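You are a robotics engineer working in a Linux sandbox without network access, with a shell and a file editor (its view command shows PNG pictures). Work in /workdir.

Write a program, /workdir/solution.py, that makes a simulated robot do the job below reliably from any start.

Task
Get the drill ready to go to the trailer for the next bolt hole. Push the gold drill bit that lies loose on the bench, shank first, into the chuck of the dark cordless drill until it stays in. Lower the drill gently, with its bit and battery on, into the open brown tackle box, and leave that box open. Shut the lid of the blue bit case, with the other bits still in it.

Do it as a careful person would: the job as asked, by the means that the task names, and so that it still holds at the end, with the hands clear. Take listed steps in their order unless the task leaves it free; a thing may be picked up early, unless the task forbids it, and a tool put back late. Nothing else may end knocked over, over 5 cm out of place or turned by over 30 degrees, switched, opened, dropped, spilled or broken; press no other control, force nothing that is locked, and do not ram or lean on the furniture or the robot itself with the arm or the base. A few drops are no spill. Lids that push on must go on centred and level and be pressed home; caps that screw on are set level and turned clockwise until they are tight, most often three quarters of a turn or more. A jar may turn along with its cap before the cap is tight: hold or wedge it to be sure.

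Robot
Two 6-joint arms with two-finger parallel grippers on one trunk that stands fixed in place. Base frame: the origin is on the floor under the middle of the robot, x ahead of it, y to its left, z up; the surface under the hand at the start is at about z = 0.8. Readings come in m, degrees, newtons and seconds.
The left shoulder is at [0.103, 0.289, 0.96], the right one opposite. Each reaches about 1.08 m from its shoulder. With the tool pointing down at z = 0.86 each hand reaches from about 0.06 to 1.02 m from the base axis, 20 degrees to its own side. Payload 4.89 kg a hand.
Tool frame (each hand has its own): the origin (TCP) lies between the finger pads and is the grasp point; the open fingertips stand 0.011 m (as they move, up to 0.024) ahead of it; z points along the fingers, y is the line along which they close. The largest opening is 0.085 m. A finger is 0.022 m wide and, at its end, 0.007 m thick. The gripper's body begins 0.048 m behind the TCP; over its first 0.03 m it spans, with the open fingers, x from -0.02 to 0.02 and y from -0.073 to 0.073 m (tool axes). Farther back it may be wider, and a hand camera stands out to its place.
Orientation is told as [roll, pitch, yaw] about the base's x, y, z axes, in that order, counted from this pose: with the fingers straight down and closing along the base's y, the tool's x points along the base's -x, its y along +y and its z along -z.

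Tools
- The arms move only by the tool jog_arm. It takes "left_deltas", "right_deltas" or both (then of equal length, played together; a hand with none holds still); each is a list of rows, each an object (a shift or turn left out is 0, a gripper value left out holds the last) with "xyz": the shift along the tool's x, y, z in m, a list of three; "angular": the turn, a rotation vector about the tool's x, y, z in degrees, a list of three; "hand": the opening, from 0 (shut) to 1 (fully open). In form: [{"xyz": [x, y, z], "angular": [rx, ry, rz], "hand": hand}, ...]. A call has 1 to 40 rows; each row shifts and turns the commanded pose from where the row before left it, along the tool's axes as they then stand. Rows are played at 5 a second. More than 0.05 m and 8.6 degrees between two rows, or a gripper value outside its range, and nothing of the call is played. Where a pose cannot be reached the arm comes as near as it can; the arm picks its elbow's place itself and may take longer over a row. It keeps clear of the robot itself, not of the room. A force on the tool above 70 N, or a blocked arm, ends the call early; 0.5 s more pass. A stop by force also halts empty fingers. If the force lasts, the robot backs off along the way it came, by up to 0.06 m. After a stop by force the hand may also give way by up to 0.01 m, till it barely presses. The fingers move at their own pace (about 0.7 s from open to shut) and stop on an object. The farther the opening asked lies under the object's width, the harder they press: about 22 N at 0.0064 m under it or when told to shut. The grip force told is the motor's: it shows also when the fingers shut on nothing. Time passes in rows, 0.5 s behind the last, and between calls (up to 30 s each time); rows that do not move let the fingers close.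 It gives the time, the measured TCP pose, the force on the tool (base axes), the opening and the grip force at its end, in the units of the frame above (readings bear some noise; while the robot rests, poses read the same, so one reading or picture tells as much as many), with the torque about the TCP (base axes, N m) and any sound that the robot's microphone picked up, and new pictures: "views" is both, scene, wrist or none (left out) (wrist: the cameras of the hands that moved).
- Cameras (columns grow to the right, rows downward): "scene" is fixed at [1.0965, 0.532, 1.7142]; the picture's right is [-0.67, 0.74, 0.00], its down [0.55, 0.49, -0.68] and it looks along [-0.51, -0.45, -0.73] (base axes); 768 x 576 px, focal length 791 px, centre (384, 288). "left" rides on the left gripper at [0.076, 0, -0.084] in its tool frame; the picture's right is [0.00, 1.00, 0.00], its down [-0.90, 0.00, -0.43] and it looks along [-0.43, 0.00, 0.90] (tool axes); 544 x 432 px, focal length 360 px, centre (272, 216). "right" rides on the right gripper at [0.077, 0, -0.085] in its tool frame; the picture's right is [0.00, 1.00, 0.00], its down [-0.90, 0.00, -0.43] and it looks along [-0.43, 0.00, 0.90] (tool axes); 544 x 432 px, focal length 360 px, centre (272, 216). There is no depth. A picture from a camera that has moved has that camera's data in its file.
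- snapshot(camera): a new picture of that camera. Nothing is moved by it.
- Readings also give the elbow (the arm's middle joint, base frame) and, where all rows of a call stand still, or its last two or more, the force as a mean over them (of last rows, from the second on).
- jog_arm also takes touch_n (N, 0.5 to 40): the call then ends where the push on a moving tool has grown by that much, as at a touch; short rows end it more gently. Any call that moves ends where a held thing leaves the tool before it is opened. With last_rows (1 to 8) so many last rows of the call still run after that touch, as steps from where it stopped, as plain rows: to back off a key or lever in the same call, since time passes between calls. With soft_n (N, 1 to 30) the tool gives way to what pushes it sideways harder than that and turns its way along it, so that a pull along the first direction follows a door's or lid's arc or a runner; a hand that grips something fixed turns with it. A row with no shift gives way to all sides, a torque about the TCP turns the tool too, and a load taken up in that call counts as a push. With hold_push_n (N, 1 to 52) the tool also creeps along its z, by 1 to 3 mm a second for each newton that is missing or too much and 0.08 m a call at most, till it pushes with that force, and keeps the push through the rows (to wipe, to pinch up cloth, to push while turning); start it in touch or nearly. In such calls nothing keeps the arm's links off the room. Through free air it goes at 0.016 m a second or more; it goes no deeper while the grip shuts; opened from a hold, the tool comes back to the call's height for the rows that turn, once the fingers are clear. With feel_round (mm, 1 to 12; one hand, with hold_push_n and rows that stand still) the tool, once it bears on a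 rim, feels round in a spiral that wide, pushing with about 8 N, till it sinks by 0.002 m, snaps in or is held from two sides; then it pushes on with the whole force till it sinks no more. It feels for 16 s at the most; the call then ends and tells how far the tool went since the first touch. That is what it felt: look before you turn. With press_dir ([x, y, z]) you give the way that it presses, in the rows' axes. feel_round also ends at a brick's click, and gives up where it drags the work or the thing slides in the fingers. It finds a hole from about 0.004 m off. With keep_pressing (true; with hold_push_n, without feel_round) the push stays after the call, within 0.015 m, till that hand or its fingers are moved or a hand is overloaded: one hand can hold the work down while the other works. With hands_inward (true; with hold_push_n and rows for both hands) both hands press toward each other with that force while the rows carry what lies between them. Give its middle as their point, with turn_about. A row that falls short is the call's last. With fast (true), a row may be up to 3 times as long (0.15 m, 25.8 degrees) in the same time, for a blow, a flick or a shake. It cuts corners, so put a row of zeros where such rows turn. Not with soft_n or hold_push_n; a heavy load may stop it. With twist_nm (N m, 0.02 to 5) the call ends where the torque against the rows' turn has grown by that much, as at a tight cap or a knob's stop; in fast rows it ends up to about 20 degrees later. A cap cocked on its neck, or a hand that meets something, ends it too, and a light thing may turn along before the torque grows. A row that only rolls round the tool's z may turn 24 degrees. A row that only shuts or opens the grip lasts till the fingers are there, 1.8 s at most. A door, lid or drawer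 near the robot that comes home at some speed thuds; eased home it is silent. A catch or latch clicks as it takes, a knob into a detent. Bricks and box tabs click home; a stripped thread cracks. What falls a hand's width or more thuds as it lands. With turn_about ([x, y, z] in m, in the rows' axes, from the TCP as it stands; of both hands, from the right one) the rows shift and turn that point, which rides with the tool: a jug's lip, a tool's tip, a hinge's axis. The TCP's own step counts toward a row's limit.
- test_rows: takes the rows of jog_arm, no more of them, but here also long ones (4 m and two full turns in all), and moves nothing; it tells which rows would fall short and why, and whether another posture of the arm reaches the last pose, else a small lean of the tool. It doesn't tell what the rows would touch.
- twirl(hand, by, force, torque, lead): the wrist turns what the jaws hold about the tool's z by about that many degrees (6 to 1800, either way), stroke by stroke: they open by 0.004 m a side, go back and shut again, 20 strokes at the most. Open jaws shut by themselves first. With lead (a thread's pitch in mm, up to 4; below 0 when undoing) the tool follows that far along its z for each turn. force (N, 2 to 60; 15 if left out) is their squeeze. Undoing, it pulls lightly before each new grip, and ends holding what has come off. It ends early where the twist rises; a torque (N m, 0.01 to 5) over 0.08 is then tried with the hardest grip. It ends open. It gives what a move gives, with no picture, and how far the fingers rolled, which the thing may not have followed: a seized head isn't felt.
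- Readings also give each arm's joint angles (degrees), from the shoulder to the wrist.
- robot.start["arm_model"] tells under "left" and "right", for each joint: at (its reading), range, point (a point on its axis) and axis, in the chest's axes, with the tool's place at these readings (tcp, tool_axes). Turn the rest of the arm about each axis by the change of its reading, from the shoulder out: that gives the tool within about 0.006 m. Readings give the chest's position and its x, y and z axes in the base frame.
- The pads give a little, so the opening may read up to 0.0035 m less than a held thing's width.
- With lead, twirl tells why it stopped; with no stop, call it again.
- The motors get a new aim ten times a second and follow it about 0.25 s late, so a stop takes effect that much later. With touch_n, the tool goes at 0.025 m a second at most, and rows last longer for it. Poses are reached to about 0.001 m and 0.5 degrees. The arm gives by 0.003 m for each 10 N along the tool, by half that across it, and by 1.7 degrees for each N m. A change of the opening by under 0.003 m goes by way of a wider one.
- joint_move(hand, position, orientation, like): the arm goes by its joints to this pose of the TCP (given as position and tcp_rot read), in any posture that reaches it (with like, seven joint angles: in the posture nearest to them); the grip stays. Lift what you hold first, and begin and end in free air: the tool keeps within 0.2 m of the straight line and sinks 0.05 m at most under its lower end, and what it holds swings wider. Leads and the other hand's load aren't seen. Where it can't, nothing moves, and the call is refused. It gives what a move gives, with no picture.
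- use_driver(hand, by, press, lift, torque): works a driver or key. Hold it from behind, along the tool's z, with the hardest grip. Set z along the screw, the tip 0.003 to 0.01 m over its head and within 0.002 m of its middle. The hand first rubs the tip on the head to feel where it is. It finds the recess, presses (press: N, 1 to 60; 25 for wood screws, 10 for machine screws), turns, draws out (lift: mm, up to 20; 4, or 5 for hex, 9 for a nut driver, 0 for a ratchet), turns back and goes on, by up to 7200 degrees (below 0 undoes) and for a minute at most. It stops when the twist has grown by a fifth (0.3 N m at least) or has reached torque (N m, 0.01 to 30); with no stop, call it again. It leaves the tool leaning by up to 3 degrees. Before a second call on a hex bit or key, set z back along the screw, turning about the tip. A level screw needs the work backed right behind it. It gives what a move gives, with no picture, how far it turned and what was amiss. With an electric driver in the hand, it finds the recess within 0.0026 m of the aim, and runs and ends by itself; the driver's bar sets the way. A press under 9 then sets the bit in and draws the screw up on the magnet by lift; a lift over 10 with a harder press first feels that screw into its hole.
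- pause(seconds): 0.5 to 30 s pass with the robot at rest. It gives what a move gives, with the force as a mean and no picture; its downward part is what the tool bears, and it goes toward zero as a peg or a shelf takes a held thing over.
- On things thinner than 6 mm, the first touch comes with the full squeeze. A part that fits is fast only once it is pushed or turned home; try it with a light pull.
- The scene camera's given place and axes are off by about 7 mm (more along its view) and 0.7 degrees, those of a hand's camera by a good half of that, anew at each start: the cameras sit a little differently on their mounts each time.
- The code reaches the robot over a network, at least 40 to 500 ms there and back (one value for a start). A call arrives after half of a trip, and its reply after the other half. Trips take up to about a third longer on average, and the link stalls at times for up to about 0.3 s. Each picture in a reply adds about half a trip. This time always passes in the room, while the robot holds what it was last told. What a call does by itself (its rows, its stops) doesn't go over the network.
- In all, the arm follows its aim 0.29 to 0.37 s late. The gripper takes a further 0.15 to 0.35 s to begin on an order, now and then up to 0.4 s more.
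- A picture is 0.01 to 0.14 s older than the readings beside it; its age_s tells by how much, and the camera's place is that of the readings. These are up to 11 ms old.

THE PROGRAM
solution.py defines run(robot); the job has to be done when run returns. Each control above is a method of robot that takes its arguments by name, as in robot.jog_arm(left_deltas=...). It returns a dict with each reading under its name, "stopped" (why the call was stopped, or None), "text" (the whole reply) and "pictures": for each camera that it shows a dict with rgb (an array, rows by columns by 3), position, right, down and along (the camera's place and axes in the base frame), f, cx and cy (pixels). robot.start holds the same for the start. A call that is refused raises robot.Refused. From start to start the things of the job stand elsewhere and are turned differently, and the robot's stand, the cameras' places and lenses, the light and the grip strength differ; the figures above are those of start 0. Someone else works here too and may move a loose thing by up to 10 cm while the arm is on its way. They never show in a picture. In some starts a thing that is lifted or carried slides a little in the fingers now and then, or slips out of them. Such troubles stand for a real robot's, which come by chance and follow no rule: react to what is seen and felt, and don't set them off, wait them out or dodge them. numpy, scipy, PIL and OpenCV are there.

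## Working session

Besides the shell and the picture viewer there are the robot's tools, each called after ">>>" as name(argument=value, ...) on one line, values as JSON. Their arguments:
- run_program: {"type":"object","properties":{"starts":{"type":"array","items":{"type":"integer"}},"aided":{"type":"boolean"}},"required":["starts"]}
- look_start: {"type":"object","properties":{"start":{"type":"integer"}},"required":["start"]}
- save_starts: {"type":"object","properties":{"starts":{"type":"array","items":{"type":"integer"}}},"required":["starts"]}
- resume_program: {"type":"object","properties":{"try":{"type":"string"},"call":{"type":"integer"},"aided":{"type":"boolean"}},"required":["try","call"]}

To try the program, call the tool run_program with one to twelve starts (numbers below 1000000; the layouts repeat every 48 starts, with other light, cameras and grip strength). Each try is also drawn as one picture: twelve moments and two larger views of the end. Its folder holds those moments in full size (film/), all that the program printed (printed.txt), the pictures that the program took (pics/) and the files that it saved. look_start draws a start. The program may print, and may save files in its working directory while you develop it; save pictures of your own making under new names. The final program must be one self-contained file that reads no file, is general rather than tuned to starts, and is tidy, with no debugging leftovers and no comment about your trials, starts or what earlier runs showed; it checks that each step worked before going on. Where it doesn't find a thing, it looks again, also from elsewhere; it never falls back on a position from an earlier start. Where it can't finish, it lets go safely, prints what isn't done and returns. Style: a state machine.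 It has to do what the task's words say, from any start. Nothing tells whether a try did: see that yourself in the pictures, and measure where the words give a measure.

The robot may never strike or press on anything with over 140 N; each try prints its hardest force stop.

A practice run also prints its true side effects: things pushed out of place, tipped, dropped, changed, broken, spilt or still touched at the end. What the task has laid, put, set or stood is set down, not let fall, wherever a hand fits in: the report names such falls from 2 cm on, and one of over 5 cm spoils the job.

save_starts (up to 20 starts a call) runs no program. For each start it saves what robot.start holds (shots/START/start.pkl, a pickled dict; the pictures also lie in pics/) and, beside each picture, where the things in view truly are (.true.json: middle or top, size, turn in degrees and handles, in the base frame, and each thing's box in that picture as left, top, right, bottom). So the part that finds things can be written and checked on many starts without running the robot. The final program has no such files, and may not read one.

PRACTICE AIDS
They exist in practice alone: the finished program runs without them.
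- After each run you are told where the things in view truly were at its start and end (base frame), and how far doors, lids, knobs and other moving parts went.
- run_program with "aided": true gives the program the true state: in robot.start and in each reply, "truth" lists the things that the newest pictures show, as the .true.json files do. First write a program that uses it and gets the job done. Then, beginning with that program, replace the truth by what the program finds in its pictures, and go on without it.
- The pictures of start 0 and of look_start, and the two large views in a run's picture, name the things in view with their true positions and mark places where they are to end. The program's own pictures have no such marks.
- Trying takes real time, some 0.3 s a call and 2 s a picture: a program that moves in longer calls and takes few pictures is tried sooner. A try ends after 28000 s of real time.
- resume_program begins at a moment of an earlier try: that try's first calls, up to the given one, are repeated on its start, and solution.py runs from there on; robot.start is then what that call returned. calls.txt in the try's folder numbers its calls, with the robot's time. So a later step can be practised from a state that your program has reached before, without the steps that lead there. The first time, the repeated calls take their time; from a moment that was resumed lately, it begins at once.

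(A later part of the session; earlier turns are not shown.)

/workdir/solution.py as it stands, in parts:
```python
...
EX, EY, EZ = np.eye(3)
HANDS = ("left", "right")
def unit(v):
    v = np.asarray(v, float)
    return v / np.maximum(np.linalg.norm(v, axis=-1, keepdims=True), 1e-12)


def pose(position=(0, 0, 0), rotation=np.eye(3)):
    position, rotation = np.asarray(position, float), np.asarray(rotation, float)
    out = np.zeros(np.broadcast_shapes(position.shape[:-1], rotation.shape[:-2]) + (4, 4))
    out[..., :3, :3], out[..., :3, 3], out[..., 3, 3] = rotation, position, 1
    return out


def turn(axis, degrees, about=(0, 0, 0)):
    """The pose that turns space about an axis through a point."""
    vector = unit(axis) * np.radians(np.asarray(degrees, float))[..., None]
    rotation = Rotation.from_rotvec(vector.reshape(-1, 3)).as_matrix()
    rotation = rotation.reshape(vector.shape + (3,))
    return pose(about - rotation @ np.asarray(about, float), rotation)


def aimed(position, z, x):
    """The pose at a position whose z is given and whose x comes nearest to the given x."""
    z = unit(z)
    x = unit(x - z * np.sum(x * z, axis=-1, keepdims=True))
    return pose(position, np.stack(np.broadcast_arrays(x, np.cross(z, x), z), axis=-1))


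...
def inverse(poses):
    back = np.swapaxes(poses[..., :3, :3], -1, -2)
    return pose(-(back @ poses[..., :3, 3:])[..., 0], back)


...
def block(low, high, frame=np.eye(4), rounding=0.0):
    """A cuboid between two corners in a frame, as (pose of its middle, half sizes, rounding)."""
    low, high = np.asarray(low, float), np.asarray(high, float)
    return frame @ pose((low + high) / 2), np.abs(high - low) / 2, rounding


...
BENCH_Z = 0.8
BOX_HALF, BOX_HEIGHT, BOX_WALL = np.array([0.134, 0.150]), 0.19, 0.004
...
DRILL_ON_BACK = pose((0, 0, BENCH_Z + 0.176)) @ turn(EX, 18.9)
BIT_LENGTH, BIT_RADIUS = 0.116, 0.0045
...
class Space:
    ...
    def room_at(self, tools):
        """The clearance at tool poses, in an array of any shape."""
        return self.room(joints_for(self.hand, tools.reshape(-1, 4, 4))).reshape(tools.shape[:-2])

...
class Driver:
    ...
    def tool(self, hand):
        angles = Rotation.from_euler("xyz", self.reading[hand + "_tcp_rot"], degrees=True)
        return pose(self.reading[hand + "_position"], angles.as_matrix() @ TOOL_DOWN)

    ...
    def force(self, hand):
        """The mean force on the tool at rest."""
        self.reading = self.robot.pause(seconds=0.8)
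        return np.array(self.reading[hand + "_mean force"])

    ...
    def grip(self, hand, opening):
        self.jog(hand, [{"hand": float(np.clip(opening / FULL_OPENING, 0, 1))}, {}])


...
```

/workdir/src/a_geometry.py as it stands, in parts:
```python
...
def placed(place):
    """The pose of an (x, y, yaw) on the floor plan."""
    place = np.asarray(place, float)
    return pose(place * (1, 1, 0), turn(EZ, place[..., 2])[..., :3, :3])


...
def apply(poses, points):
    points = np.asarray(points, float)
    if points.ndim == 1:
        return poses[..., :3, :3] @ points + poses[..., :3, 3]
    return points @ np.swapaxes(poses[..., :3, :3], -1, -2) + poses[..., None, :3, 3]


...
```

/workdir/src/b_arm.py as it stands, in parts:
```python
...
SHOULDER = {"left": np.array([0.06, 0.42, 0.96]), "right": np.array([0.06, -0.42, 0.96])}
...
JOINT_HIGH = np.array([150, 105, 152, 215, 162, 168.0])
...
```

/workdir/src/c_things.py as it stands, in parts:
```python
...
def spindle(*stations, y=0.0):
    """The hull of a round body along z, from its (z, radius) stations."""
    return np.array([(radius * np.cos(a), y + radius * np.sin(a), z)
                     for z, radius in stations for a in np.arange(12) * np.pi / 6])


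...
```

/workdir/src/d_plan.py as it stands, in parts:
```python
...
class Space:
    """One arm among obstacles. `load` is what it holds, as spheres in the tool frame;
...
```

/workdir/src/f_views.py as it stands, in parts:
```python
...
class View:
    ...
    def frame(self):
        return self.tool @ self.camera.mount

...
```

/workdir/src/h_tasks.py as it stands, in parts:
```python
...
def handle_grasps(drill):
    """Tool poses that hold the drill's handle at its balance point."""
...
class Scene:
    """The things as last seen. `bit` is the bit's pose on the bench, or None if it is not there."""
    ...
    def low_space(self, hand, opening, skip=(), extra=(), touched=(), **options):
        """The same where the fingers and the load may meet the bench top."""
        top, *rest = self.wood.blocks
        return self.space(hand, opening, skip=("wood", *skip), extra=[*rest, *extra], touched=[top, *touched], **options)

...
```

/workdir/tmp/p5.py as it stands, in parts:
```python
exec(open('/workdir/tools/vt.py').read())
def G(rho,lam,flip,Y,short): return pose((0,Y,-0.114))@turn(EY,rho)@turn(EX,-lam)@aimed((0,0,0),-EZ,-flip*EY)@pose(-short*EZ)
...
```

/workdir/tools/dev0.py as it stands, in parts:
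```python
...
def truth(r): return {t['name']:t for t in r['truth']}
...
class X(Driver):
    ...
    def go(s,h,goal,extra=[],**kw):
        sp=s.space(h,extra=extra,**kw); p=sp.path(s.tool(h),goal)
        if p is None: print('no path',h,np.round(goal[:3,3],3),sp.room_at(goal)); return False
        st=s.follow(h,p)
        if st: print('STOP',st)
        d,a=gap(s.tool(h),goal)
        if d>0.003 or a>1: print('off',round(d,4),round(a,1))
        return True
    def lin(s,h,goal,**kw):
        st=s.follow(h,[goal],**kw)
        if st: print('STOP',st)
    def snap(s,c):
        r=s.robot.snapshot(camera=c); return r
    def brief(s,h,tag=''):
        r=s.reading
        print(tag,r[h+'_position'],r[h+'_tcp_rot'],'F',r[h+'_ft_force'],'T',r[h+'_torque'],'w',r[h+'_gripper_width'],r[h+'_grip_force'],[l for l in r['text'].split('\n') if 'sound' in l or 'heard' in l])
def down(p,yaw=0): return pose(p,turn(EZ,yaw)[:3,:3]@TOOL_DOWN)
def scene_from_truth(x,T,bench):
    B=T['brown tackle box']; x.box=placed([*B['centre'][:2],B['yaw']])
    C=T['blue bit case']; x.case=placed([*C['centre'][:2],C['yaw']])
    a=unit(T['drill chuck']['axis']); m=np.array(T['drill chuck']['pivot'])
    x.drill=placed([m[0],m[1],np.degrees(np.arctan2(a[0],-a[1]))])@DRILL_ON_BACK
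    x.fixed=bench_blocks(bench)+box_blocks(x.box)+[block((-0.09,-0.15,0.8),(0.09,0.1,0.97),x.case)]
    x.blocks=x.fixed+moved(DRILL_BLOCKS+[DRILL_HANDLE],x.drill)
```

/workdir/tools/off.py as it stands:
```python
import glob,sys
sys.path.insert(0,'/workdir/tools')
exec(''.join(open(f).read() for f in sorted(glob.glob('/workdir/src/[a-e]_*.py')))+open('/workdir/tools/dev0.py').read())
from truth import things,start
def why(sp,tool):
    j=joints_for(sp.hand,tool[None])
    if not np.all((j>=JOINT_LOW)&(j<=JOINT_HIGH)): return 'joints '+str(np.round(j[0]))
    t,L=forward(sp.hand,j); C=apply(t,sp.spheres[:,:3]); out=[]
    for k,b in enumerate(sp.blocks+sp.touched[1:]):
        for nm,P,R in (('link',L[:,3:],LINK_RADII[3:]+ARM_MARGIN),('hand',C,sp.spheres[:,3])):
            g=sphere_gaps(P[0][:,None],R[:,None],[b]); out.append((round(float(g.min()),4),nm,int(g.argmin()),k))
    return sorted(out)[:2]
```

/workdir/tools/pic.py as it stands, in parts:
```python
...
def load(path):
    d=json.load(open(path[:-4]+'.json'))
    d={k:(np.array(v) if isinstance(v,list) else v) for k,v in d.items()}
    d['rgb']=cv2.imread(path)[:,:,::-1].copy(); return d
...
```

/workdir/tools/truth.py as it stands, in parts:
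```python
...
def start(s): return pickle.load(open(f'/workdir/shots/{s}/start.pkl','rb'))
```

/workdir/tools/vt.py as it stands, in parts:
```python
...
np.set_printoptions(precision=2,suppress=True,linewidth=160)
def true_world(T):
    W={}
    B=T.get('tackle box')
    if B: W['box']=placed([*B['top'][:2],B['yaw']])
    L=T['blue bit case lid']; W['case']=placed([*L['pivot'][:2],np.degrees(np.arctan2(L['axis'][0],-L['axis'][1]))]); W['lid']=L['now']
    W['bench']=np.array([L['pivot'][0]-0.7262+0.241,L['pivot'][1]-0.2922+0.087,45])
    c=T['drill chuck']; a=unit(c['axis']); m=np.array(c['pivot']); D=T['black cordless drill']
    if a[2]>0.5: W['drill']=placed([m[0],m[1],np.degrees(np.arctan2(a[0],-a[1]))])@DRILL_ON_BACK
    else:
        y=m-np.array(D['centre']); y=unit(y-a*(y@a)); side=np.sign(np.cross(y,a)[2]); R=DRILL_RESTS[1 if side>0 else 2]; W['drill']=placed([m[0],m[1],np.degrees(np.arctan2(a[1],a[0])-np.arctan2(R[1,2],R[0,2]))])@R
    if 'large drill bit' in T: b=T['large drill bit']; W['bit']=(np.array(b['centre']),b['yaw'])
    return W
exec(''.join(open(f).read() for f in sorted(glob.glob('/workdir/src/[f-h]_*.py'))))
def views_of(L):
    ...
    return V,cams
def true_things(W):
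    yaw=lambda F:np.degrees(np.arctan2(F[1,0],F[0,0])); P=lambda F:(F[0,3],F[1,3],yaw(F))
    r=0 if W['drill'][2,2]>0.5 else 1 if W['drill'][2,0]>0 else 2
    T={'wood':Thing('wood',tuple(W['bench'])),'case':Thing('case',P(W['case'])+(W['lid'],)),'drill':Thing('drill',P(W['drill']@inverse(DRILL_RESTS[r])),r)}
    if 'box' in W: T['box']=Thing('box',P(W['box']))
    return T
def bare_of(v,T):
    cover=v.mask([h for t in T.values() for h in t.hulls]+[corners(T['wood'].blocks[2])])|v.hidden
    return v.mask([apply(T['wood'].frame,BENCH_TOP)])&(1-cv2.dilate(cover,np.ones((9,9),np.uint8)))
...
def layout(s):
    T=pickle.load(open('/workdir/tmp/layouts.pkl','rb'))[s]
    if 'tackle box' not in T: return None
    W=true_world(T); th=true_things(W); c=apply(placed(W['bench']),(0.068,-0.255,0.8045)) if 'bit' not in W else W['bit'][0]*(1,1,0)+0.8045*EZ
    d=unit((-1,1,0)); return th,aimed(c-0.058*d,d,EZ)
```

```bash
cd /workdir && grep -l "lift" runs/*/printed.txt; for f in $(grep -l "lift" runs/*/printed.txt); do echo == $f; cut -c1-220 $f | tail -22; sed -n '/^def run/,$p' $(dirname $f)/solution.py | grep -n -i -B2 -A6 "0.114" | cut -c1-240 | head -40; done; python - <<'E'
import pickle
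s=pickle.load(open('/workdir/shots/0/start.pkl','rb'))
m=s['arm_model']['right']; print(m['range'],m['at'])
E
```

```text
runs/006_start2/printed.txt
runs/008_start2/printed.txt
runs/013_start21/printed.txt
== runs/006_start2/printed.txt
1 -5.6 Fax -0.2 F [-0.2  0.3 -0.2] None []
2 -3.7 Fax -0.3 F [ 0.1  0.  -0.4] None []
3 -0.3 Fax -0.5 F [-0.2 -0.1 -0.5] None []
4 1.6 Fax 0.2 F [ 1.1  0.1 -0.2] None []
5 3.3 Fax 0.3 F [0.5 0.4 0.1] None []
6 5.5 Fax -0.5 F [-0.5 -0.1 -0.4] None []
7 7.5 Fax -0.5 F [ 0.3 -0.2 -0.6] None []
8 8.8 Fax -0.7 F [ 0.5 -0.4 -0.8] None []
9 11.3 Fax -0.4 F [-0.3 -0.6 -0.3] None []
10 13.2 Fax -0.1 F [-0.1 -1.1  0.1] None []
11 15.1 Fax 0.0 F [ 0.5 -1.   0. ] None []
12 17.2 Fax 0.2 F [ 0.  -0.2  0.2] None []
13 19.2 Fax 0.5 F [0.2 0.  0.5] None []
14 22.2 Fax -0.0 F [ 0.5  1.  -0.3] None []
15 24.4 Fax 0.1 F [ 0.3 -0.6  0.1] None []
16 26.5 Fax -0.3 F [-1.1  0.5  0. ] None []
17 27.3 Fax 0.4 F [ 0.4 -0.3  0.3] None []
18 28.6 Fax 0.2 F [0.4 0.9 0. ] None []
19 30.8 Fax 0.4 F [ 0.7 -0.4  0.2] None []
20 33.0 Fax 0.4 F [ 0.7 -0.4  0.2] None []
21 35.0 Fax -0.1 F [ 0.5 -0.1 -0.3] None []
{'name': 'large drill bit', 'centre': [0.47, -0.045, 0.805], 'size': [0.009, 0.009, 0.116], 'yaw': -135.0, 'tilt': 90, 'foot_top_z': [0.8, 0.809]}
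== runs/008_start2/printed.txt
1 [ 1.5 -0.2  2. ] F [ 0.   0.2 -0.4] None []
2 [1.  0.3 0.8] F [-0.1  0.4 -0.1] None []
3 [ 1.5  0.9 -1.7] F [ 0.2  0.2 -0.1] None []
4 [ 0.5 -0.3 -3.6] F [ 0.1  0.2 -0.1] None []
5 [ 0.4 -0.7 -5.7] F [0.  1.1 0. ] None []
6 [ 0.8 -0.3 -8.1] F [ 0.1  0.7 -0.2] None []
7 [  0.2   0.1 -10.1] F [ 0.2  0.3 -0.2] None []
8 [  1.   -0.  -11.5] F [-0.3  0.1  0.2] None []
9 [  1.5   0.4 -14.1] F [-0.3  0.2 -0.2] None []
10 [  0.8   0.4 -16.3] F [ 0.2  0.4 -0.2] None []
11 [  0.9   0.2 -17.6] F [-0.1  0.2  0.1] None []
12 [  0.6   0.4 -19.6] F [-0.2  0.1 -0.2] None []
13 [  0.9  -0.1 -21.3] F [-0.2  0.8  3.1] None []
14 [  0.8  -0.3 -21.3] F [0.3 0.3 6.7] None []
15 [  0.9   0.1 -21.4] F [-0.4 -0.   8.6] None []
16 [  0.5   0.1 -21.7] F [ 0.5  0.3 12.2] None []
17 [ -0.1  -0.9 -22.6] F [-1.6 -1.8 15.3] None []
18 [ -0.   -0.7 -22.8] F [-1.4 -2.8 17.9] None []
19 [  0.2  -0.7 -22.9] F [-1.5 -2.3 20.8] None []
20 [ -0.6  -0.9 -23.1] F [-1.2 -0.3 23.8] None []
21 [ -0.5  -0.8 -25.3] F [-1.2 -1.  24.5] None []
{'name': 'large drill bit', 'centre': [0.629, 0.015, 1.01], 'size': [0.009, 0.009, 0.116], 'yaw': 69.0, 'tilt': 19, 'foot_top_z': [0.953, 1.067]}
== runs/013_start21/printed.txt
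tcp in drill [ 0.    -0.096 -0.103] torque in drill [ 0.24 -0.02  0.01] F [  0.    -4.14 -12.25]
    [([0.671, 0.021, 0.948], [0.23, -0.22, 0.95], None, None), ([0.787, -0.09, 0.864], None, 46.0, 19), ([0.696, -0.003, 0.86], None, 46.0, 19)]
STOP stopped in row 11 (right hand): the force on the tool changed by as much as was asked; the commanded pose now lies on the row's line, as far along as the tool got
at [0.6997, -0.0504, 0.8697] [43.9, 13.9, -48.6] F [1.0, 0.8, 2.2] T [0.02, -0.03, 0.03] w 0.0589 1.0 []
shut [0.7019, -0.0513, 0.8817] [45.3, 12.9, -48.3] F [6.4, -0.2, 24.7] T [0.16, -0.53, 0.15] w 0.0313 22.7 []
    [([0.666, 0.018, 0.948], [0.2, -0.24, 0.95], None, None), ([0.783, -0.094, 0.865], None, 45.0, 18), ([0.693, -0.005, 0.86], None, 45.0, 18)]
STOP stopped in row 6 (right hand): the held thing left the tool; the commanded pose is now the measured one
lift [-0.47 -0.06  0.45] [0.7, -0.0542, 0.8874] [44.2, 13.6, -48.9] F [0.1, -0.6, 0.9] T [0.06, -0.01, 0.0] w 0.0001 13.2 []
    [([0.671, 0.021, 0.948], [0.23, -0.22, 0.95], None, None), ([0.786, -0.091, 0.864], None, 46.0, 19), ([0.695, -0.003, 0.86], None, 46.0, 19)]
lift [-0.01 -0.13 -0.03] [0.7008, -0.0544, 0.9171] [44.2, 13.6, -48.9] F [0.2, 0.0, 0.0] T [-0.01, -0.02, 0.0] w 0.0001 13.4 []
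    [([0.671, 0.021, 0.948], [0.23, -0.22, 0.95], None, None), ([0.786, -0.091, 0.864], None, 46.0, 19), ([0.696, -0.003, 0.86], None, 46.0, 19)]
pred [ 0.22 -0.23  0.95] [ 0.774 -0.115  0.937]
tcp in drill [-0.008 -0.097 -0.106] torque in drill [-0.02 -0.01  0.  ] F [-0.1  -0.09 -0.  ]
roll [0.7028, -0.0513, 0.9598] [13.7, 9.2, -54.9] F [0.7, -0.8, -0.9] T [-0.02, 0.02, 0.03] w 0.0001 12.8 []
    [([0.671, 0.021, 0.948], [0.23, -0.22, 0.95], None, None), ([0.786, -0.091, 0.864], None, 46.0, 19), ([0.696, -0.003, 0.86], None, 46.0, 19)]
pred [0.55 0.12 0.82] [ 0.783 -0.105  0.974] torque in drill [-0.01  0.04  0.02] F [-0.1   0.13 -0.03]
roll [0.7073, -0.0464, 0.9607] [-15.6, 2.6, -58.2] F [-0.9, 0.1, -0.3] T [-0.01, -0.01, 0.03] w 0.0001 12.9 []
    [([0.671, 0.021, 0.948], [0.23, -0.22, 0.95], None, None), ([0.786, -0.091, 0.864], None, 46.0, 19), ([0.696, -0.003, 0.86], None, 46.0, 19)]
pred [0.8  0.37 0.48] [ 0.79  -0.097  0.964] torque in drill [-0.03  0.    0.  ] F [0.13 0.   0.05]
roll [0.7089, -0.045, 0.9594] [-30.4, -1.4, -58.3] F [-1.0, -0.5, 0.3] T [0.0, -0.03, 0.01] w 0.0001 12.8 []
    [([0.671, 0.021, 0.948], [0.23, -0.22, 0.95], None, None), ([0.786, -0.091, 0.864], None, 46.0, 19), ([0.696, -0.003, 0.86], None, 46.0, 19)]
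pred [0.86 0.44 0.25] [ 0.792 -0.095  0.958] torque in drill [-0.02 -0.03 -0.01] F [0.03 0.01 0.04]
7-    for h,gam,flip,beta in (('left',0,0,12),('right',-45,180,7)):
8-        x.grip(h,0.058)
9:        G=x.drill@pose((0,-0.098,-0.114))@turn(EY,gam)@turn(EX,-beta)@aimed((0,0,0),-EZ,-EY)@turn(EZ,flip)@pose((0,0,-0.011))
10-        up=x.drill[:3,2] if gam==0 else -G[:3,2]
11-        if not x.go(h,pose(up*0.12)@G): return
12-        x.snap(h)
13-        x.lin(h,G,step=0.01,touch_n=5); x.brief(h,'at'); x.snap(h)
14-        x.grip(h,0); x.brief(h,'shut'); rep()
15-        for dz in (0.01,0.03):
--
21-        if gam==0:
22-            x.lin(h,G,step=0.004); x.grip(h,0.058); rep(); x.lin(h,pose(up*0.12)@G); x.go(h,down([0.3,0.45,1.25]))
23:    c=apply(D,(0,-0.095,-0.114)); ax=unit(D[:3,1]*(1,1,0))
24-    x.lin(h,pose(EZ*0.04)@x.tool(h)); c=c+EZ*0.04
25-    for k in range(3):
26-        x.lin(h,turn(ax,30,c)@x.tool(h),angle=4); F=x.force(h); x.brief(h,'roll'); rep()
27-        D=x.tool(h)@inverse(G)@x.drill
28-        print('pred',np.round(D[:3,2],2),np.round(apply(D,(0,-0.18,-0.057)),3),'torque in drill',np.round(D[:3,:3].T@x.reading[h+'_torque'],2),'F',np.round(D[:3,:3].T@F,2))
[[-170.0, 170.0], [-95.0, 112.0], [0.0, 0.0], [2.0, 164.0], [-66.0, 273.0], [-170.0, 170.0], [-175.0, 175.0]] [24.83, 2.8, 0.0, 80.57, 83.38, 90.0, 24.82]
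```

```bash
cd /workdir && cut -c1-200 runs/013_start21/printed.txt | head -14; sed -n '/^def run/,$p' runs/013_start21/solution.py | cut -c1-220; ls runs/013_start21/pics; cat tools/montage.py; cat tools/data.py
```

```text
at [0.7192, -0.0243, 0.8463] [0.1, -6.8, 136.3] F [0.6, -0.7, 0.1] T [0.04, 0.01, 0.0] w 0.0586 0.1 []
shut [0.7186, -0.0253, 0.8466] [0.2, -6.9, 136.2] F [-0.5, -3.4, 0.3] T [-0.13, -0.1, 0.04] w 0.0427 22.6 []
    [([0.67, 0.02, 0.948], [0.23, -0.22, 0.95], None, None), ([0.787, -0.09, 0.864], None, 46.0, 19), ([0.695, -0.003, 0.86], None, 46.0, 19)]
lift [  0.13   0.11 -12.39] [0.7192, -0.0244, 0.8553] [0.0, -7.0, 136.2] F [0.0, 0.2, -13.0] T [0.16, 0.17, 0.02] w 0.0427 23.2 []
    [([0.671, 0.022, 0.957], [0.23, -0.22, 0.95], None, None), ([0.787, -0.089, 0.872], None, 46.0, 19), ([0.696, -0.002, 0.868], None, 46.0, 19)]
lift [ -0.05   0.05 -12.93] [0.7187, -0.0241, 0.8859] [0.0, -7.0, 136.2] F [-0.6, -0.4, -12.1] T [0.18, 0.16, 0.0] w 0.0427 22.3 []
    [([0.671, 0.022, 0.988], [0.23, -0.22, 0.95], None, None), ([0.787, -0.089, 0.903], None, 46.0, 19), ([0.695, -0.002, 0.899], None, 46.0, 19)]
pred [ 0.23 -0.23  0.95] [ 0.787 -0.09   0.902]
tcp in drill [ 0.    -0.096 -0.103] torque in drill [ 0.24 -0.02  0.01] F [  0.    -4.14 -12.25]
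    [([0.671, 0.021, 0.948], [0.23, -0.22, 0.95], None, None), ([0.787, -0.09, 0.864], None, 46.0, 19), ([0.696, -0.003, 0.86], None, 46.0, 19)]
STOP stopped in row 11 (right hand): the force on the tool changed by as much as was asked; the commanded pose now lies on the row's line, as far along as the tool got
at [0.6997, -0.0504, 0.8697] [43.9, 13.9, -48.6] F [1.0, 0.8, 2.2] T [0.02, -0.03, 0.03] w 0.0589 1.0 []
shut [0.7019, -0.0513, 0.8817] [45.3, 12.9, -48.3] F [6.4, -0.2, 24.7] T [0.16, -0.53, 0.15] w 0.0313 22.7 []
    [([0.666, 0.018, 0.948], [0.2, -0.24, 0.95], None, None), ([0.783, -0.094, 0.865], None, 45.0, 18), ([0.693, -0.005, 0.86], None, 45.0, 18)]
def run(robot):
    x=X(robot); T=truth(robot.start)
    scene_from_truth(x,T,[0.252,0.086,45])
    x.go('right',down([0.25,-0.45,1.25]))
    def rep():
        c=truth(x.snap('scene')); print('   ',[(c[n]['centre'],c[n].get('axis'),c[n].get('yaw'),c[n].get('tilt')) for n in ('drill chuck','drill battery','black cordless drill') if n in c])
    for h,gam,flip,beta in (('left',0,0,12),('right',-45,180,7)):
        x.grip(h,0.058)
        G=x.drill@pose((0,-0.098,-0.114))@turn(EY,gam)@turn(EX,-beta)@aimed((0,0,0),-EZ,-EY)@turn(EZ,flip)@pose((0,0,-0.011))
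        up=x.drill[:3,2] if gam==0 else -G[:3,2]
        if not x.go(h,pose(up*0.12)@G): return
        x.snap(h)
        x.lin(h,G,step=0.01,touch_n=5); x.brief(h,'at'); x.snap(h)
        x.grip(h,0); x.brief(h,'shut'); rep()
        for dz in (0.01,0.03):
            x.lin(h,pose(EZ*dz)@x.tool(h),step=0.005); F=x.force(h); x.brief(h,'lift %s'%F); rep()
        D=x.tool(h)@inverse(G)@x.drill
        print('pred',np.round(D[:3,2],2),np.round(apply(D,(0,-0.18,-0.057)),3))
        print('tcp in drill',np.round((inverse(x.drill)@G)[:3,3],3),'torque in drill',np.round(D[:3,:3].T@x.reading[h+'_torque'],2),'F',np.round(D[:3,:3].T@F,2))
        x.snap(h)
        if gam==0:
            x.lin(h,G,step=0.004); x.grip(h,0.058); rep(); x.lin(h,pose(up*0.12)@G); x.go(h,down([0.3,0.45,1.25]))
    c=apply(D,(0,-0.095,-0.114)); ax=unit(D[:3,1]*(1,1,0))
    x.lin(h,pose(EZ*0.04)@x.tool(h)); c=c+EZ*0.04
    for k in range(3):
        x.lin(h,turn(ax,30,c)@x.tool(h),angle=4); F=x.force(h); x.brief(h,'roll'); rep()
        D=x.tool(h)@inverse(G)@x.drill
        print('pred',np.round(D[:3,2],2),np.round(apply(D,(0,-0.18,-0.057)),3),'torque in drill',np.round(D[:3,:3].T@x.reading[h+'_torque'],2),'F',np.round(D[:3,:3].T@F,2))
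000_left.json
000_left.png
000_right.json
000_right.png
000_scene.json
000_scene.png
006_left.json
006_left.png
009_left.json
009_left.png
011_scene.json
011_scene.png
014_scene.json
014_scene.png
017_scene.json
017_scene.png
018_left.json
018_left.png
022_scene.json
022_scene.png
029_right.json
029_right.png
031_right.json
031_right.png
034_scene.json
034_scene.png
037_scene.json
037_scene.png
040_scene.json
040_scene.png
041_right.json
041_right.png
046_scene.json
046_scene.png
049_scene.json
049_scene.png
052_scene.json
052_scene.png
import sys, cv2, numpy as np
def montage(files, out, cols, scale=1.0, labels=None):
    ims=[cv2.imread(f) if isinstance(f,str) else f for f in files]
    ims=[cv2.resize(i,None,fx=scale,fy=scale,interpolation=cv2.INTER_AREA if scale<1 else cv2.INTER_CUBIC) for i in ims]
    h=max(i.shape[0] for i in ims); w=max(i.shape[1] for i in ims)
    rows=(len(ims)+cols-1)//cols
    M=np.zeros((rows*h,cols*w,3),np.uint8)
    for k,i in enumerate(ims):
        i=i.copy()
        if labels: cv2.putText(i,str(labels[k]),(5,22),cv2.FONT_HERSHEY_SIMPLEX,0.7,(0,255,255),2)
        M[(k//cols)*h:(k//cols)*h+i.shape[0],(k%cols)*w:(k%cols)*w+i.shape[1]]=i
    cv2.imwrite(out,M)
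if __name__=='__main__':
    out=sys.argv[1]; cols=int(sys.argv[2]); sc=float(sys.argv[3])
    montage(sys.argv[4:],out,cols,sc,[f.split('/')[-1][:-4] for f in sys.argv[4:]])
import pickle,glob,cv2,numpy as np
def load_log(d):
    L=pickle.load(open(d+'/log.pkl','rb'))
    for e in L:
        if 'png' in e: e['pic']['rgb']=cv2.imdecode(e['png'],cv2.IMREAD_COLOR)
    return L
def all_truth(L):
    T={}
    for e in L:
        for t in e.get('truth') or []: T.setdefault(t['name'],t)
    return T
```

```bash
cd /workdir && cat > tools/mk.sh <<'E'
#!/bin/bash
# builds an experiment: sources + dev helpers + the given file
cat src/[a-h]_*.py tools/dev1.py "$1" > solution.py
python -c "import ast;ast.parse(open('solution.py').read())"
E
chmod +x tools/mk.sh
python - <<'E'
s=open('/workdir/tools/dev0.py').read(); s=s[:s.index('def scene_from_truth')]
v=open('/workdir/tools/vt.py').read()
s+=v[v.index('def true_world'):v.index("exec(''.join(open(f)")]+v[v.index('def true_things'):v.index('def bare_of')]
s+='''
def drill_truth(T):
    c=T['drill chuck']; a=unit(c['axis']); m=np.array(c['pivot']); b=np.array(T['drill battery']['centre'])
    y=m-b; y=unit(y-a*(y@a)); return pose(m,np.column_stack([np.cross(y,a),y,a]))
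def show(F): return np.round(F[:3,3]*1000,1).tolist(),np.round(Rotation.from_matrix(F[:3,:3]).as_rotvec(degrees=True),1).tolist()
np.set_printoptions(precision=3,suppress=True,linewidth=200)
'''
open('/workdir/tools/dev1.py','w').write(s)
E
cat > tmp/e1.py <<'E'
def G(rho,lam,flip,Y,short): return pose((0,Y,-0.114))@turn(EY,rho)@turn(EX,-lam)@aimed((0,0,0),-EZ,-flip*EY)@pose(-short*EZ)
def run(robot):
    x=X(robot); T=truth(robot.start)
    x.blocks=[block((0.3,-0.7,0.6),(1.5,0.7,1.0))]
    for h in HANDS: x.lin(h,pose(EZ*(1.36-x.tool(h)[2,3]))@x.tool(h)); x.go(h,PARKED[h])
    T.update(truth(x.snap('scene'))); T.update(truth(x.snap('right')))
    def now():
        T.update(truth(x.snap('scene'))); return drill_truth(T)
    for rho in (45,30,-30,-45,20,55,-55):
        th=true_things(true_world(T)); S=Scene(**th); best=None
        for h,flip in itertools.product(HANDS,(1,-1)):
            g=S.drill.frame@G(rho,8,flip,-0.104,0.008)
            r=S.low_space(h,0.08,skip=('drill',)).room_at(np.array([g,g@pose(-0.1*EZ),pose(0.05*EZ)@g])).min()
            if best is None or r>best[0]: best=(r,h,flip,g)
        r,h,flip,g=best; print('RHO',rho,h,flip,round(r,3))
        if r<0: continue
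        x.blocks=[b for t in th.values() for b in t.blocks]
        x.grip(h,0.08)
        if not x.go(h,g@pose(-0.1*EZ)): continue
        x.lin(h,g@pose(-0.05*EZ)); x.lin(h,g,step=0.01,touch_n=5); x.brief(h,'at'); print(show(inverse(g)@x.tool(h)))
        D0=now()
        x.grip(h,0); x.brief(h,'shut'); D=now(); print('  drill moved',show(inverse(D0)@D)); held=inverse(x.tool(h))@D
        x.lin(h,pose(EZ*0.03)@x.tool(h),step=0.005); x.brief(h,'lift'); print('  in hand',show(inverse(x.tool(h)@held)@now()))
        x.robot.pause(seconds=15); x.force(h); x.brief(h,'wait'); print('  in hand',show(inverse(x.tool(h)@held)@now()))
        x.lin(h,pose(-EZ*0.034)@x.tool(h),step=0.004,touch_n=8); x.brief(h,'down')
        x.grip(h,0.08); print('  released',show(inverse(D0)@now()))
        x.lin(h,x.tool(h)@pose(-0.1*EZ)); x.go(h,PARKED[h])
E
tools/mk.sh tmp/e1.py
```

```text
(no output)
```

>>> run_program(starts=[21], aided=true)

```text
start 21: the program crashed; ended at 13 s after 6 calls; force stops 0; side effects: none; picture: runs/016_start21/film.png
truly, at the start (base frame, m): drill chuck middle [0.67, 0.02, 0.948], turned to -0.0 degrees (shut 0.0, open 360.0); black cordless drill middle [0.695, -0.004, 0.86], turned 46.0 degrees; blue bit case lid middle [0.702, 0.316, 0.888], turned to 112.0 degrees (shut 0.0, open 112.0); drill clutch ring middle [0.661, 0.028, 0.913], turned to 0.0 degrees (shut 0.0, open 120.0); drill trigger middle [0.694, -0.003, 0.886], slid to -0.0 (shut 0.0, open 0.008); drill speed switch middle [0.629, 0.06, 0.891], slid to 0.0 (shut 0.0, open 0.01); drill direction switch middle [0.68, 0.017, 0.873], slid to 0.005 (shut -0.005, open 0.005); drill battery middle [0.786, -0.092, 0.864], turned 46.0 degrees; large drill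 bit middle [0.47, -0.045, 0.805], turned -135.0 degrees; blue bit case middle [0.776, 0.243, 0.811], turned -135.0 degrees; thick drill bit middle [0.759, 0.219, 0.808], turned -135.0 degrees; thickest drill bit middle [0.736, 0.203, 0.809], turned -135.0 degrees; medium drill bit middle [0.785, 0.233, 0.807], turned -135.0 degrees; thin drill bit middle [0.807, 0.251, 0.806], turned -135.0 degrees; thinnest drill bit middle [0.83, 0.267, 0.806], turned -135.0 degrees; brown tackle box middle [0.947, -0.222, 0.895], turned -50.0 degrees
truly, at the end (base frame, m): drill chuck middle [0.67, 0.02, 0.948], turned to -0.0 degrees (shut 0.0, open 360.0); black cordless drill middle [0.695, -0.004, 0.86], turned 46.0 degrees; blue bit case lid middle [0.702, 0.316, 0.888], turned to 112.0 degrees (shut 0.0, open 112.0)
truly, parts that move: drill chuck turns from 0 (shut) to 360 (open) degrees: -0 at the start, -0 to -0 on the way, -0 at the end; blue bit case lid turns from 0 (shut) to 112 (open) degrees: 112 at the start, 112 to 112 on the way, 112 at the end; drill clutch ring turns from 0 (shut) to 120 (open) degrees: 0 at the start, 0 to 0 on the way, 0 at the end; drill trigger slides from 0 (shut) to 8 (open) mm: -0 at the start, -0 to -0 on the way, -0 at the end; drill speed switch slides from 0 (shut) to 10 (open) mm: 0 at the start, 0 to 0 on the way, 0 at the end; drill direction switch slides from -5 (shut) to 5 (open) mm: 5 at the start, 5 to 5 on the way, 5 at the end
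Traceback (most recent call last):
  File "solution.py", line 1131, in run
    th=true_things(true_world(T)); S=Scene(**th); best=None
                                     ~~~~~^^^^^^
TypeError: Scene.__init__() missing 1 required positional argument: 'box'
```

```bash
cd /workdir && python - <<'E'
s=open('tools/dev1.py').read()
s=s.replace("    if B: W['box']=placed([*B['top'][:2],B['yaw']])\n","    if B: W['box']=placed([*B['top'][:2],B['yaw']])\n    elif 'brown tackle box' in T: B=T['brown tackle box']; W['box']=placed([*B['centre'][:2],B['yaw']])@pose(-0.004*EX)\n")
open('tools/dev1.py','w').write(s)
s=open('tmp/e1.py').read()
s=s.replace("T.update(truth(x.snap('right')))","T.update(truth(x.snap('right'))); T.setdefault('brown tackle box',dict(centre=[0.947,-0.222,0.895],yaw=-50))")
open('tmp/e1.py','w').write(s)
E
tools/mk.sh tmp/e1.py
```

```text
(no output)
```

>>> run_program(starts=[21], aided=true)

```text
start 21: the program ran to its end; ended at 116 s after 40 calls; force stops 0; side effects: none; picture: runs/017_start21/film.png
truly, at the start (base frame, m): drill chuck middle [0.67, 0.02, 0.948], turned to -0.0 degrees (shut 0.0, open 360.0); black cordless drill middle [0.695, -0.004, 0.86], turned 46.0 degrees; blue bit case lid middle [0.702, 0.316, 0.888], turned to 112.0 degrees (shut 0.0, open 112.0); drill clutch ring middle [0.661, 0.028, 0.913], turned to 0.0 degrees (shut 0.0, open 120.0); drill trigger middle [0.694, -0.003, 0.886], slid to -0.0 (shut 0.0, open 0.008); drill speed switch middle [0.629, 0.06, 0.891], slid to 0.0 (shut 0.0, open 0.01); drill direction switch middle [0.68, 0.017, 0.873], slid to 0.005 (shut -0.005, open 0.005); drill battery middle [0.786, -0.092, 0.864], turned 46.0 degrees; large drill bit middle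 [0.47, -0.045, 0.805], turned -135.0 degrees; blue bit case middle [0.776, 0.243, 0.811], turned -135.0 degrees; thick drill bit middle [0.759, 0.219, 0.808], turned -135.0 degrees; thickest drill bit middle [0.736, 0.203, 0.809], turned -135.0 degrees; medium drill bit middle [0.785, 0.233, 0.807], turned -135.0 degrees; thin drill bit middle [0.807, 0.251, 0.806], turned -135.0 degrees; thinnest drill bit middle [0.83, 0.267, 0.806], turned -135.0 degrees; brown tackle box middle [0.947, -0.222, 0.895], turned -50.0 degrees
truly, at the end (base frame, m): drill chuck middle [0.702, 0.037, 0.948], turned to 0.1 degrees (shut 0.0, open 360.0); black cordless drill middle [0.718, 0.007, 0.86], turned 29.0 degrees; blue bit case lid middle [0.702, 0.316, 0.888], turned to 112.0 degrees (shut 0.0, open 112.0)
truly, parts that move: drill chuck turns from 0 (shut) to 360 (open) degrees: -0 at the start, -0 to 0.1 on the way, 0.1 at the end; blue bit case lid turns from 0 (shut) to 112 (open) degrees: 112 at the start, 112 to 112 on the way, 112 at the end; drill clutch ring turns from 0 (shut) to 120 (open) degrees: 0 at the start, 0 to 0 on the way, 0 at the end; drill trigger slides from 0 (shut) to 8 (open) mm: -0 at the start, -0 to -0 on the way, -0 at the end; drill speed switch slides from 0 (shut) to 10 (open) mm: 0 at the start, 0 to 0 on the way, 0 at the end; drill direction switch slides from -5 (shut) to 5 (open) mm: 5 at the start, 5 to 5 on the way, 5 at the end; blue bit case latch slides from 0 (shut) to 22 (open) mm: 0 at the start, 0 to 0 on the way, 0 at the end
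RHO 45 left 1 -1.0
RHO 30 left 1 -1.0
RHO -30 left -1 0.027
at [0.7196, -0.0313, 0.8414] [28.8, 11.8, -47.8] F [-0.8, 0.0, 0.0] T [0.02, 0.05, 0.0] w 0.0806 0.0 []
([0.6, 0.5, 0.3], [0.1, -0.1, -0.1])
shut [0.7211, -0.0312, 0.8448] [29.1, 11.3, -47.5] F [4.1, 1.8, 5.7] T [-0.15, -0.04, 0.16] w 0.0531 22.3 []
  drill moved ([-3.5, 0.7, -0.2], [-0.0, -0.8, 0.2])
lift [0.7202, -0.0328, 0.8721] [29.0, 12.2, -48.0] F [-0.1, -0.6, -13.8] T [0.15, 0.08, -0.03] w 0.0485 20.1 []
  in hand ([-9.6, 1.7, -9.3], [-1.3, -9.7, -2.7])
wait [0.7202, -0.0328, 0.8719] [29.0, 12.2, -48.0] F [0.4, 0.1, -11.9] T [0.15, 0.06, 0.01] w 0.0485 20.9 []
  in hand ([-9.6, 1.8, -9.1], [-1.3, -9.7, -2.7])
STOP stopped in row 9 (left hand): the force on the tool changed by as much as was asked; the commanded pose now lies on the row's line, as far along as the tool got
down [0.7198, -0.0331, 0.853] [28.9, 11.3, -47.9] F [2.0, 0.5, -9.2] T [-0.09, -0.01, 0.03] w 0.0481 20.2 []
  released ([14.1, -1.5, 0.5], [0.1, -2.4, -6.4])
RHO -45 left 1 0.008
at [0.7209, -0.0294, 0.8412] [-43.0, -13.4, 123.0] F [-1.6, -0.9, 2.4] T [-0.07, 0.13, -0.03] w 0.0812 1.4 []
([-0.8, 0.5, -1.7], [-0.4, -0.3, 0.1])
shut [0.7245, -0.0289, 0.8482] [-43.5, -12.5, 123.0] F [6.8, 0.2, 17.2] T [-0.09, -0.14, 0.16] w 0.0607 22.9 []
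  drill moved ([-0.6, -0.7, 0.2], [0.0, 0.0, 0.2])
lift [0.7224, -0.0282, 0.8663] [-43.0, -13.4, 122.6] F [-0.4, -0.3, -11.4] T [0.07, 0.15, -0.03] w 0.0575 20.4 []
  in hand ([-11.2, -18.7, 11.8], [8.1, -4.8, 1.4])
wait [0.7224, -0.0282, 0.8664] [-43.1, -13.3, 122.7] F [-0.3, 0.6, -11.4] T [0.1, 0.12, -0.04] w 0.0575 20.2 []
  in hand ([-10.9, -18.9, 11.9], [8.2, -4.8, 1.4])
STOP stopped in row 7 (left hand): the force on the tool changed by as much as was asked; the commanded pose now lies on the row's line, as far along as the tool got
down [0.723, -0.0283, 0.854] [-42.8, -12.7, 122.8] F [-0.1, -1.1, -7.3] T [-0.36, 0.01, -0.09] w 0.0534 23.0 []
  released ([17.8, -6.3, 2.1], [-0.2, -3.3, -9.8])
RHO 20 left 1 -1.0
RHO 55 left 1 -1.0
RHO -55 left 1 -0.004
```

```bash
cd /workdir && cat > tmp/p6.py <<'E'
exec(open('/workdir/tools/vt.py').read())
import time
LINKS = ((0, 1, 0.052, 8), (1, 2, 0.058, 4), (3, 4, 0.040, 14), (5, 6, 0.042, 6),(7, 8, 0.042, 4), (9, 10, 0.042, 4))
LINK_RADII = np.concatenate([np.full(count, radius) for _, _, radius, count in LINKS])
JOINT_LOW = np.array([-165, -90, 8, -62, 12, -172.0]); JOINT_HIGH = np.array([165, 108, 158, 268, 168, 172.0])
ARM_MARGIN=0.010
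pts=apply(DRILL_ON_BACK,np.vstack(DRILL_HULLS+[spindle((BIT_LENGTH-CHUCK_DEPTH,BIT_RADIUS))]))
def places(box,tilt,gapw=0.010):
    out=[]
    for az in ([0] if tilt==0 else range(0,360,45)):
        R=turn((np.cos(np.radians(az)),np.sin(np.radians(az)),0),tilt,(0,0,BENCH_Z))
        for yaw in range(0,360,10):
            M=turn(EZ,yaw)@R; p=apply(M,pts); lo,hi=p.min(0),p.max(0)
            g=np.array([BOX_X-BOX_WALL,BOX_Y-BOX_WALL])-(hi-lo)[:2]/2-gapw
            if g.min()<0: continue
            for a in np.linspace(-g[0],g[0],1+2*int(np.ceil(g[0]/0.02))):
                for b in np.linspace(-g[1],g[1],3 if g[1]>0.005 else 1):
                    out.append(box.frame@pose((a-(lo[0]+hi[0])/2,b-(lo[1]+hi[1])/2,BOX_FLOOR-lo[2]))@M@DRILL_ON_BACK)
    return np.array(out)
if __name__=='__main__':
  for s in range(48):
    L=layout(s)
    if L is None: continue
    th,bit=L; th['drill']=replace(th['drill'],rest=0); S=Scene(bit=bit,**th); held=inverse(handle_grasps(S.drill)[0])@S.drill.frame
    b=S.box.place; row=[]
    for h in HANDS:
        sp=Space(h,S.box.blocks,0.056); r=[]
        for tilt in (0,6,12,20,30):
            r.append(sp.room_at(places(S.box,tilt)@inverse(held)).max())
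            if r[-1]>0.01: break
        row.append('%s d=%.2f %-26s'%(h[0],np.hypot(*(b[:2]-SHOULDER[h][:2])),' '.join('%4d'%max(-99,x*1000) for x in r)))
    print('%2d box %.2f %.2f hinge %4d'%(s,*b[:2],b[2]%360),*row,flush=True)
E
time python tmp/p6.py
```

```text
 1 box 0.75 -0.10 hinge  317 l d=0.86   52                       r d=0.76   33                      
 2 box 0.83 -0.24 hinge  318 l d=1.01  -99  -99  -18    2   17   r d=0.79   45                      
 3 box 0.72 -0.17 hinge  137 l d=0.89  -47  -45  -32  -31  -30   r d=0.71   31                      
 4 box 0.91 -0.10 hinge  237 l d=0.99  -99  -99  -99   36        r d=0.91  -51  -51  -51  -49  -43  
 5 box 0.76 -0.24 hinge  161 l d=0.96  -99  -50  -45  -44  -43   r d=0.73   -5   14                 
 6 box 0.72 -0.21 hinge  127 l d=0.91  -57  -49  -44  -44  -44   r d=0.69   34                      
 7 box 0.75 -0.26 hinge   53 l d=0.97  -99  -99  -35  -12   14   r d=0.70   52                      
 8 box 0.86 -0.19 hinge   23 l d=1.01  -99  -99  -99   12        r d=0.84   52                      
 9 box 0.80 -0.16 hinge  158 l d=0.94  -57  -47  -46  -43  -42   r d=0.78    5   25                 
10 box 0.85 -0.21 hinge  354 l d=1.01  -99  -99  -99   -6   34   r d=0.82   52                      
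11 box 0.73 -0.20 hinge  105 l d=0.92  -52  -49  -52  -48  -46   r d=0.70   52                      
12 box 0.90 -0.22 hinge  126 l d=1.05  -99  -99  -99  -99  -99   r d=0.87   34                      
13 box 0.88 -0.17 hinge  152 l d=1.01  -99  -99  -55  -47  -48   r d=0.85    9   26                 
15 box 0.76 -0.23 hinge  166 l d=0.96  -99  -54  -51  -43  -29   r d=0.73   -8    8   19            
16 box 0.88 -0.31 hinge   17 l d=1.10  -99  -99  -99  -99  -99   r d=0.83   52                      
18 box 0.80 -0.27 hinge  116 l d=1.01  -99  -99  -60  -47  -45   r d=0.75   37                      
19 box 0.81 -0.31 hinge  132 l d=1.05  -99  -99  -99  -99  -99   r d=0.76   23                      
20 box 0.66 -0.13 hinge   43 l d=0.81  -24    2   11             r d=0.66   52                      
21 box 0.94 -0.22 hinge  310 l d=1.09  -99  -99  -99  -99  -99   r d=0.91   37                      
22 box 0.78 -0.29 hinge  348 l d=1.01  -99  -99  -99   -6   34   r d=0.73   52                      
23 box 0.97 -0.08 hinge  323 l d=1.04  -99  -99  -99  -99   -1   r d=0.97  -99  -99   30            
24 box 0.81 -0.15 hinge   15 l d=0.95   37                       r d=0.80   52                      
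25 box 0.83 -0.24 hinge  271 l d=1.01  -99  -99  -99  -17   24   r d=0.79  -47  -16   -5    8   17  
26 box 0.69 -0.12 hinge  134 l d=0.83  -49  -46  -45  -28  -14   r d=0.70   34                      
27 box 0.78 -0.13 hinge  139 l d=0.90  -47  -47  -45  -44  -43   r d=0.77   27                      
28 box 0.78 -0.17 hinge  119 l d=0.93  -56  -51  -45  -45  -45   r d=0.76   44                      
29 box 0.95 -0.18 hinge   68 l d=1.07  -99  -99  -99  -99  -99   r d=0.92   50                      
30 box 0.95 -0.15 hinge   25 l d=1.06  -99  -99  -99  -99  -99   r d=0.93   45                      
32 box 0.66 -0.13 hinge  223 l d=0.81   48                       r d=0.67  -54  -48  -46  -45  -44  
33 box 0.76 -0.23 hinge  178 l d=0.96  -99  -44  -30  -17   -9   r d=0.73  -25  -13   -1   14       
34 box 0.88 -0.30 hinge  291 l d=1.09  -99  -99  -99  -99  -99   r d=0.83    1   16                 
35 box 0.89 -0.13 hinge  254 l d=0.99  -99  -99  -99   43        r d=0.87  -48  -48  -48  -46  -24  
36 box 0.85 -0.28 hinge  306 l d=1.06  -99  -99  -99  -99  -99   r d=0.81   37                      
37 box 0.80 -0.28 hinge  293 l d=1.02  -99  -99  -99   -6   32   r d=0.75    0   15                 
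38 box 0.87 -0.30 hinge  312 l d=1.09  -99  -99  -99  -99  -99   r d=0.82   45                      
39 box 0.84 -0.31 hinge   43 l d=1.07  -99  -99  -99  -99  -99   r d=0.79   52                      
40 box 0.90 -0.12 hinge   56 l d=1.00  -99  -99  -99   10        r d=0.89   52                      
41 box 0.92 -0.13 hinge   40 l d=1.02  -99  -99  -99  -99   34   r d=0.91   52                      
42 box 0.78 -0.20 hinge  220 l d=0.95  -99   41                  r d=0.75  -54  -49  -47  -46  -43  
43 box 0.82 0.02 hinge  141 l d=0.86  -49  -45  -44  -38  -32   r d=0.88   34                      
44 box 0.84 -0.23 hinge  129 l d=1.02  -99  -99  -99  -47  -48   r d=0.80   29                      
45 box 0.83 -0.07 hinge  227 l d=0.91   44                       r d=0.85  -55  -47  -46  -46  -45  
46 box 0.70 -0.19 hinge   29 l d=0.88    9   25                  r d=0.68   52                      
47 box 0.82 -0.15 hinge  149 l d=0.95  -99  -46  -47  -43  -43   r d=0.81   15                      
real	0m47.686s
user	0m47.189s
sys	0m0.566s
```

```bash
cd /workdir && cat > tmp/p7.py <<'E'
exec(open('/workdir/tmp/p6.py').read().split("if __name__")[0])
JOINT_LOW[2]=6
def places(box,roll,pitch,gapw=0.008):
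    out=[]
    for r,p_ in itertools.product({roll,-roll},{pitch,-pitch}):
        R=turn(EY,r,(0,0,BENCH_Z))@turn(EX,p_,(0,0,BENCH_Z))
        for yaw in range(0,360,6):
            M=turn(EZ,yaw)@R; p=apply(M,pts); lo,hi=p.min(0),p.max(0)
            g=np.array([BOX_X-BOX_WALL,BOX_Y-BOX_WALL])-(hi-lo)[:2]/2-gapw
            if g.min()<0: continue
            for a in np.linspace(-g[0],g[0],1+2*int(np.ceil(g[0]/0.012))):
                for b in np.linspace(-g[1],g[1],1+2*int(np.ceil(g[1]/0.015))):
                    out.append(box.frame@pose((a-(lo[0]+hi[0])/2,b-(lo[1]+hi[1])/2,BOX_FLOOR-lo[2]))@M@DRILL_ON_BACK)
    return np.array(out)
for s,h in ((4,'left'),(35,'left'),(42,'left'),(25,'left'),(25,'right'),(33,'right'),(23,'right'),(5,'right'),(15,'right'),(34,'right'),(37,'right')):
    th,bit=layout(s); th['drill']=replace(th['drill'],rest=0); S=Scene(bit=bit,**th); held=inverse(handle_grasps(S.drill)[0])@S.drill.frame
    sp=Space(h,S.box.blocks,0.056)
    print(s,h,' | '.join(' '.join('%4d'%max(-99,1000*sp.room_at(places(S.box,r,p)@inverse(held)).max()) for r in (0,7,14,21,28)) for p in (0,4,8,12)),flush=True)
E
time python tmp/p7.py
```

```text
4 left  -99  -99  -99   25   14 |  -99  -99   27   26   19 |  -99  -99   31   35   24 |  -99   33   41   38   28
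35 left  -99  -99  -99   17   10 |  -99  -99   27   22   15 |  -99  -99   35   26   13 |  -99   27   41   31   17
42 left   23   40   35   33   18 |   33   43   45   41   20 |   40   47   51   42   31 |   49   49   49   41   40
25 left  -99  -99  -99    7    2 |  -99  -99  -99   12    4 |  -99  -99  -99   16    3 |  -99  -99  -99   21    3
25 right  -36  -17    0    6   10 |  -19   -9    2    8   12 |  -17   -8    6    8   13 |  -17   -2    7   13   14
33 right  -23  -14    0   12   22 |  -14   -9    3   13   25 |   -6  -11    8   17   26 |    0   -8    7   19   26
23 right  -99    5   28   25   23 |  -99   25   29   31   24 |   31   35   35   31   26 |   31   42   39   28   24
5 right    7   18   28   35   30 |    8   25   30   33   35 |   10   27   33   35   40 |   15   30   35   38   40
15 right    7   12   23   33   30 |    6   17   23   33   30 |    6   23   27   32   35 |   13   28   29   36   39
34 right    8   18   27   29   28 |   16   22   31   33   28 |   22   27   35   33   32 |   30   33   39   34   34
37 right    8   18   27   29   28 |   16   21   31   32   28 |   22   27   35   33   31 |   30   33   39   33   34
real	1m12.935s
user	1m10.991s
sys	0m1.402s
```

```bash
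cd /workdir && python tools/montage.py tmp/a.png 3 1.0 runs/013_start21/pics/006_left.png runs/013_start21/pics/009_left.png runs/013_start21/pics/018_left.png runs/014_start21/pics/024_left.png runs/014_start21/pics/029_left.png runs/014_start21/pics/036_left.png
```

```text
(no output)
```

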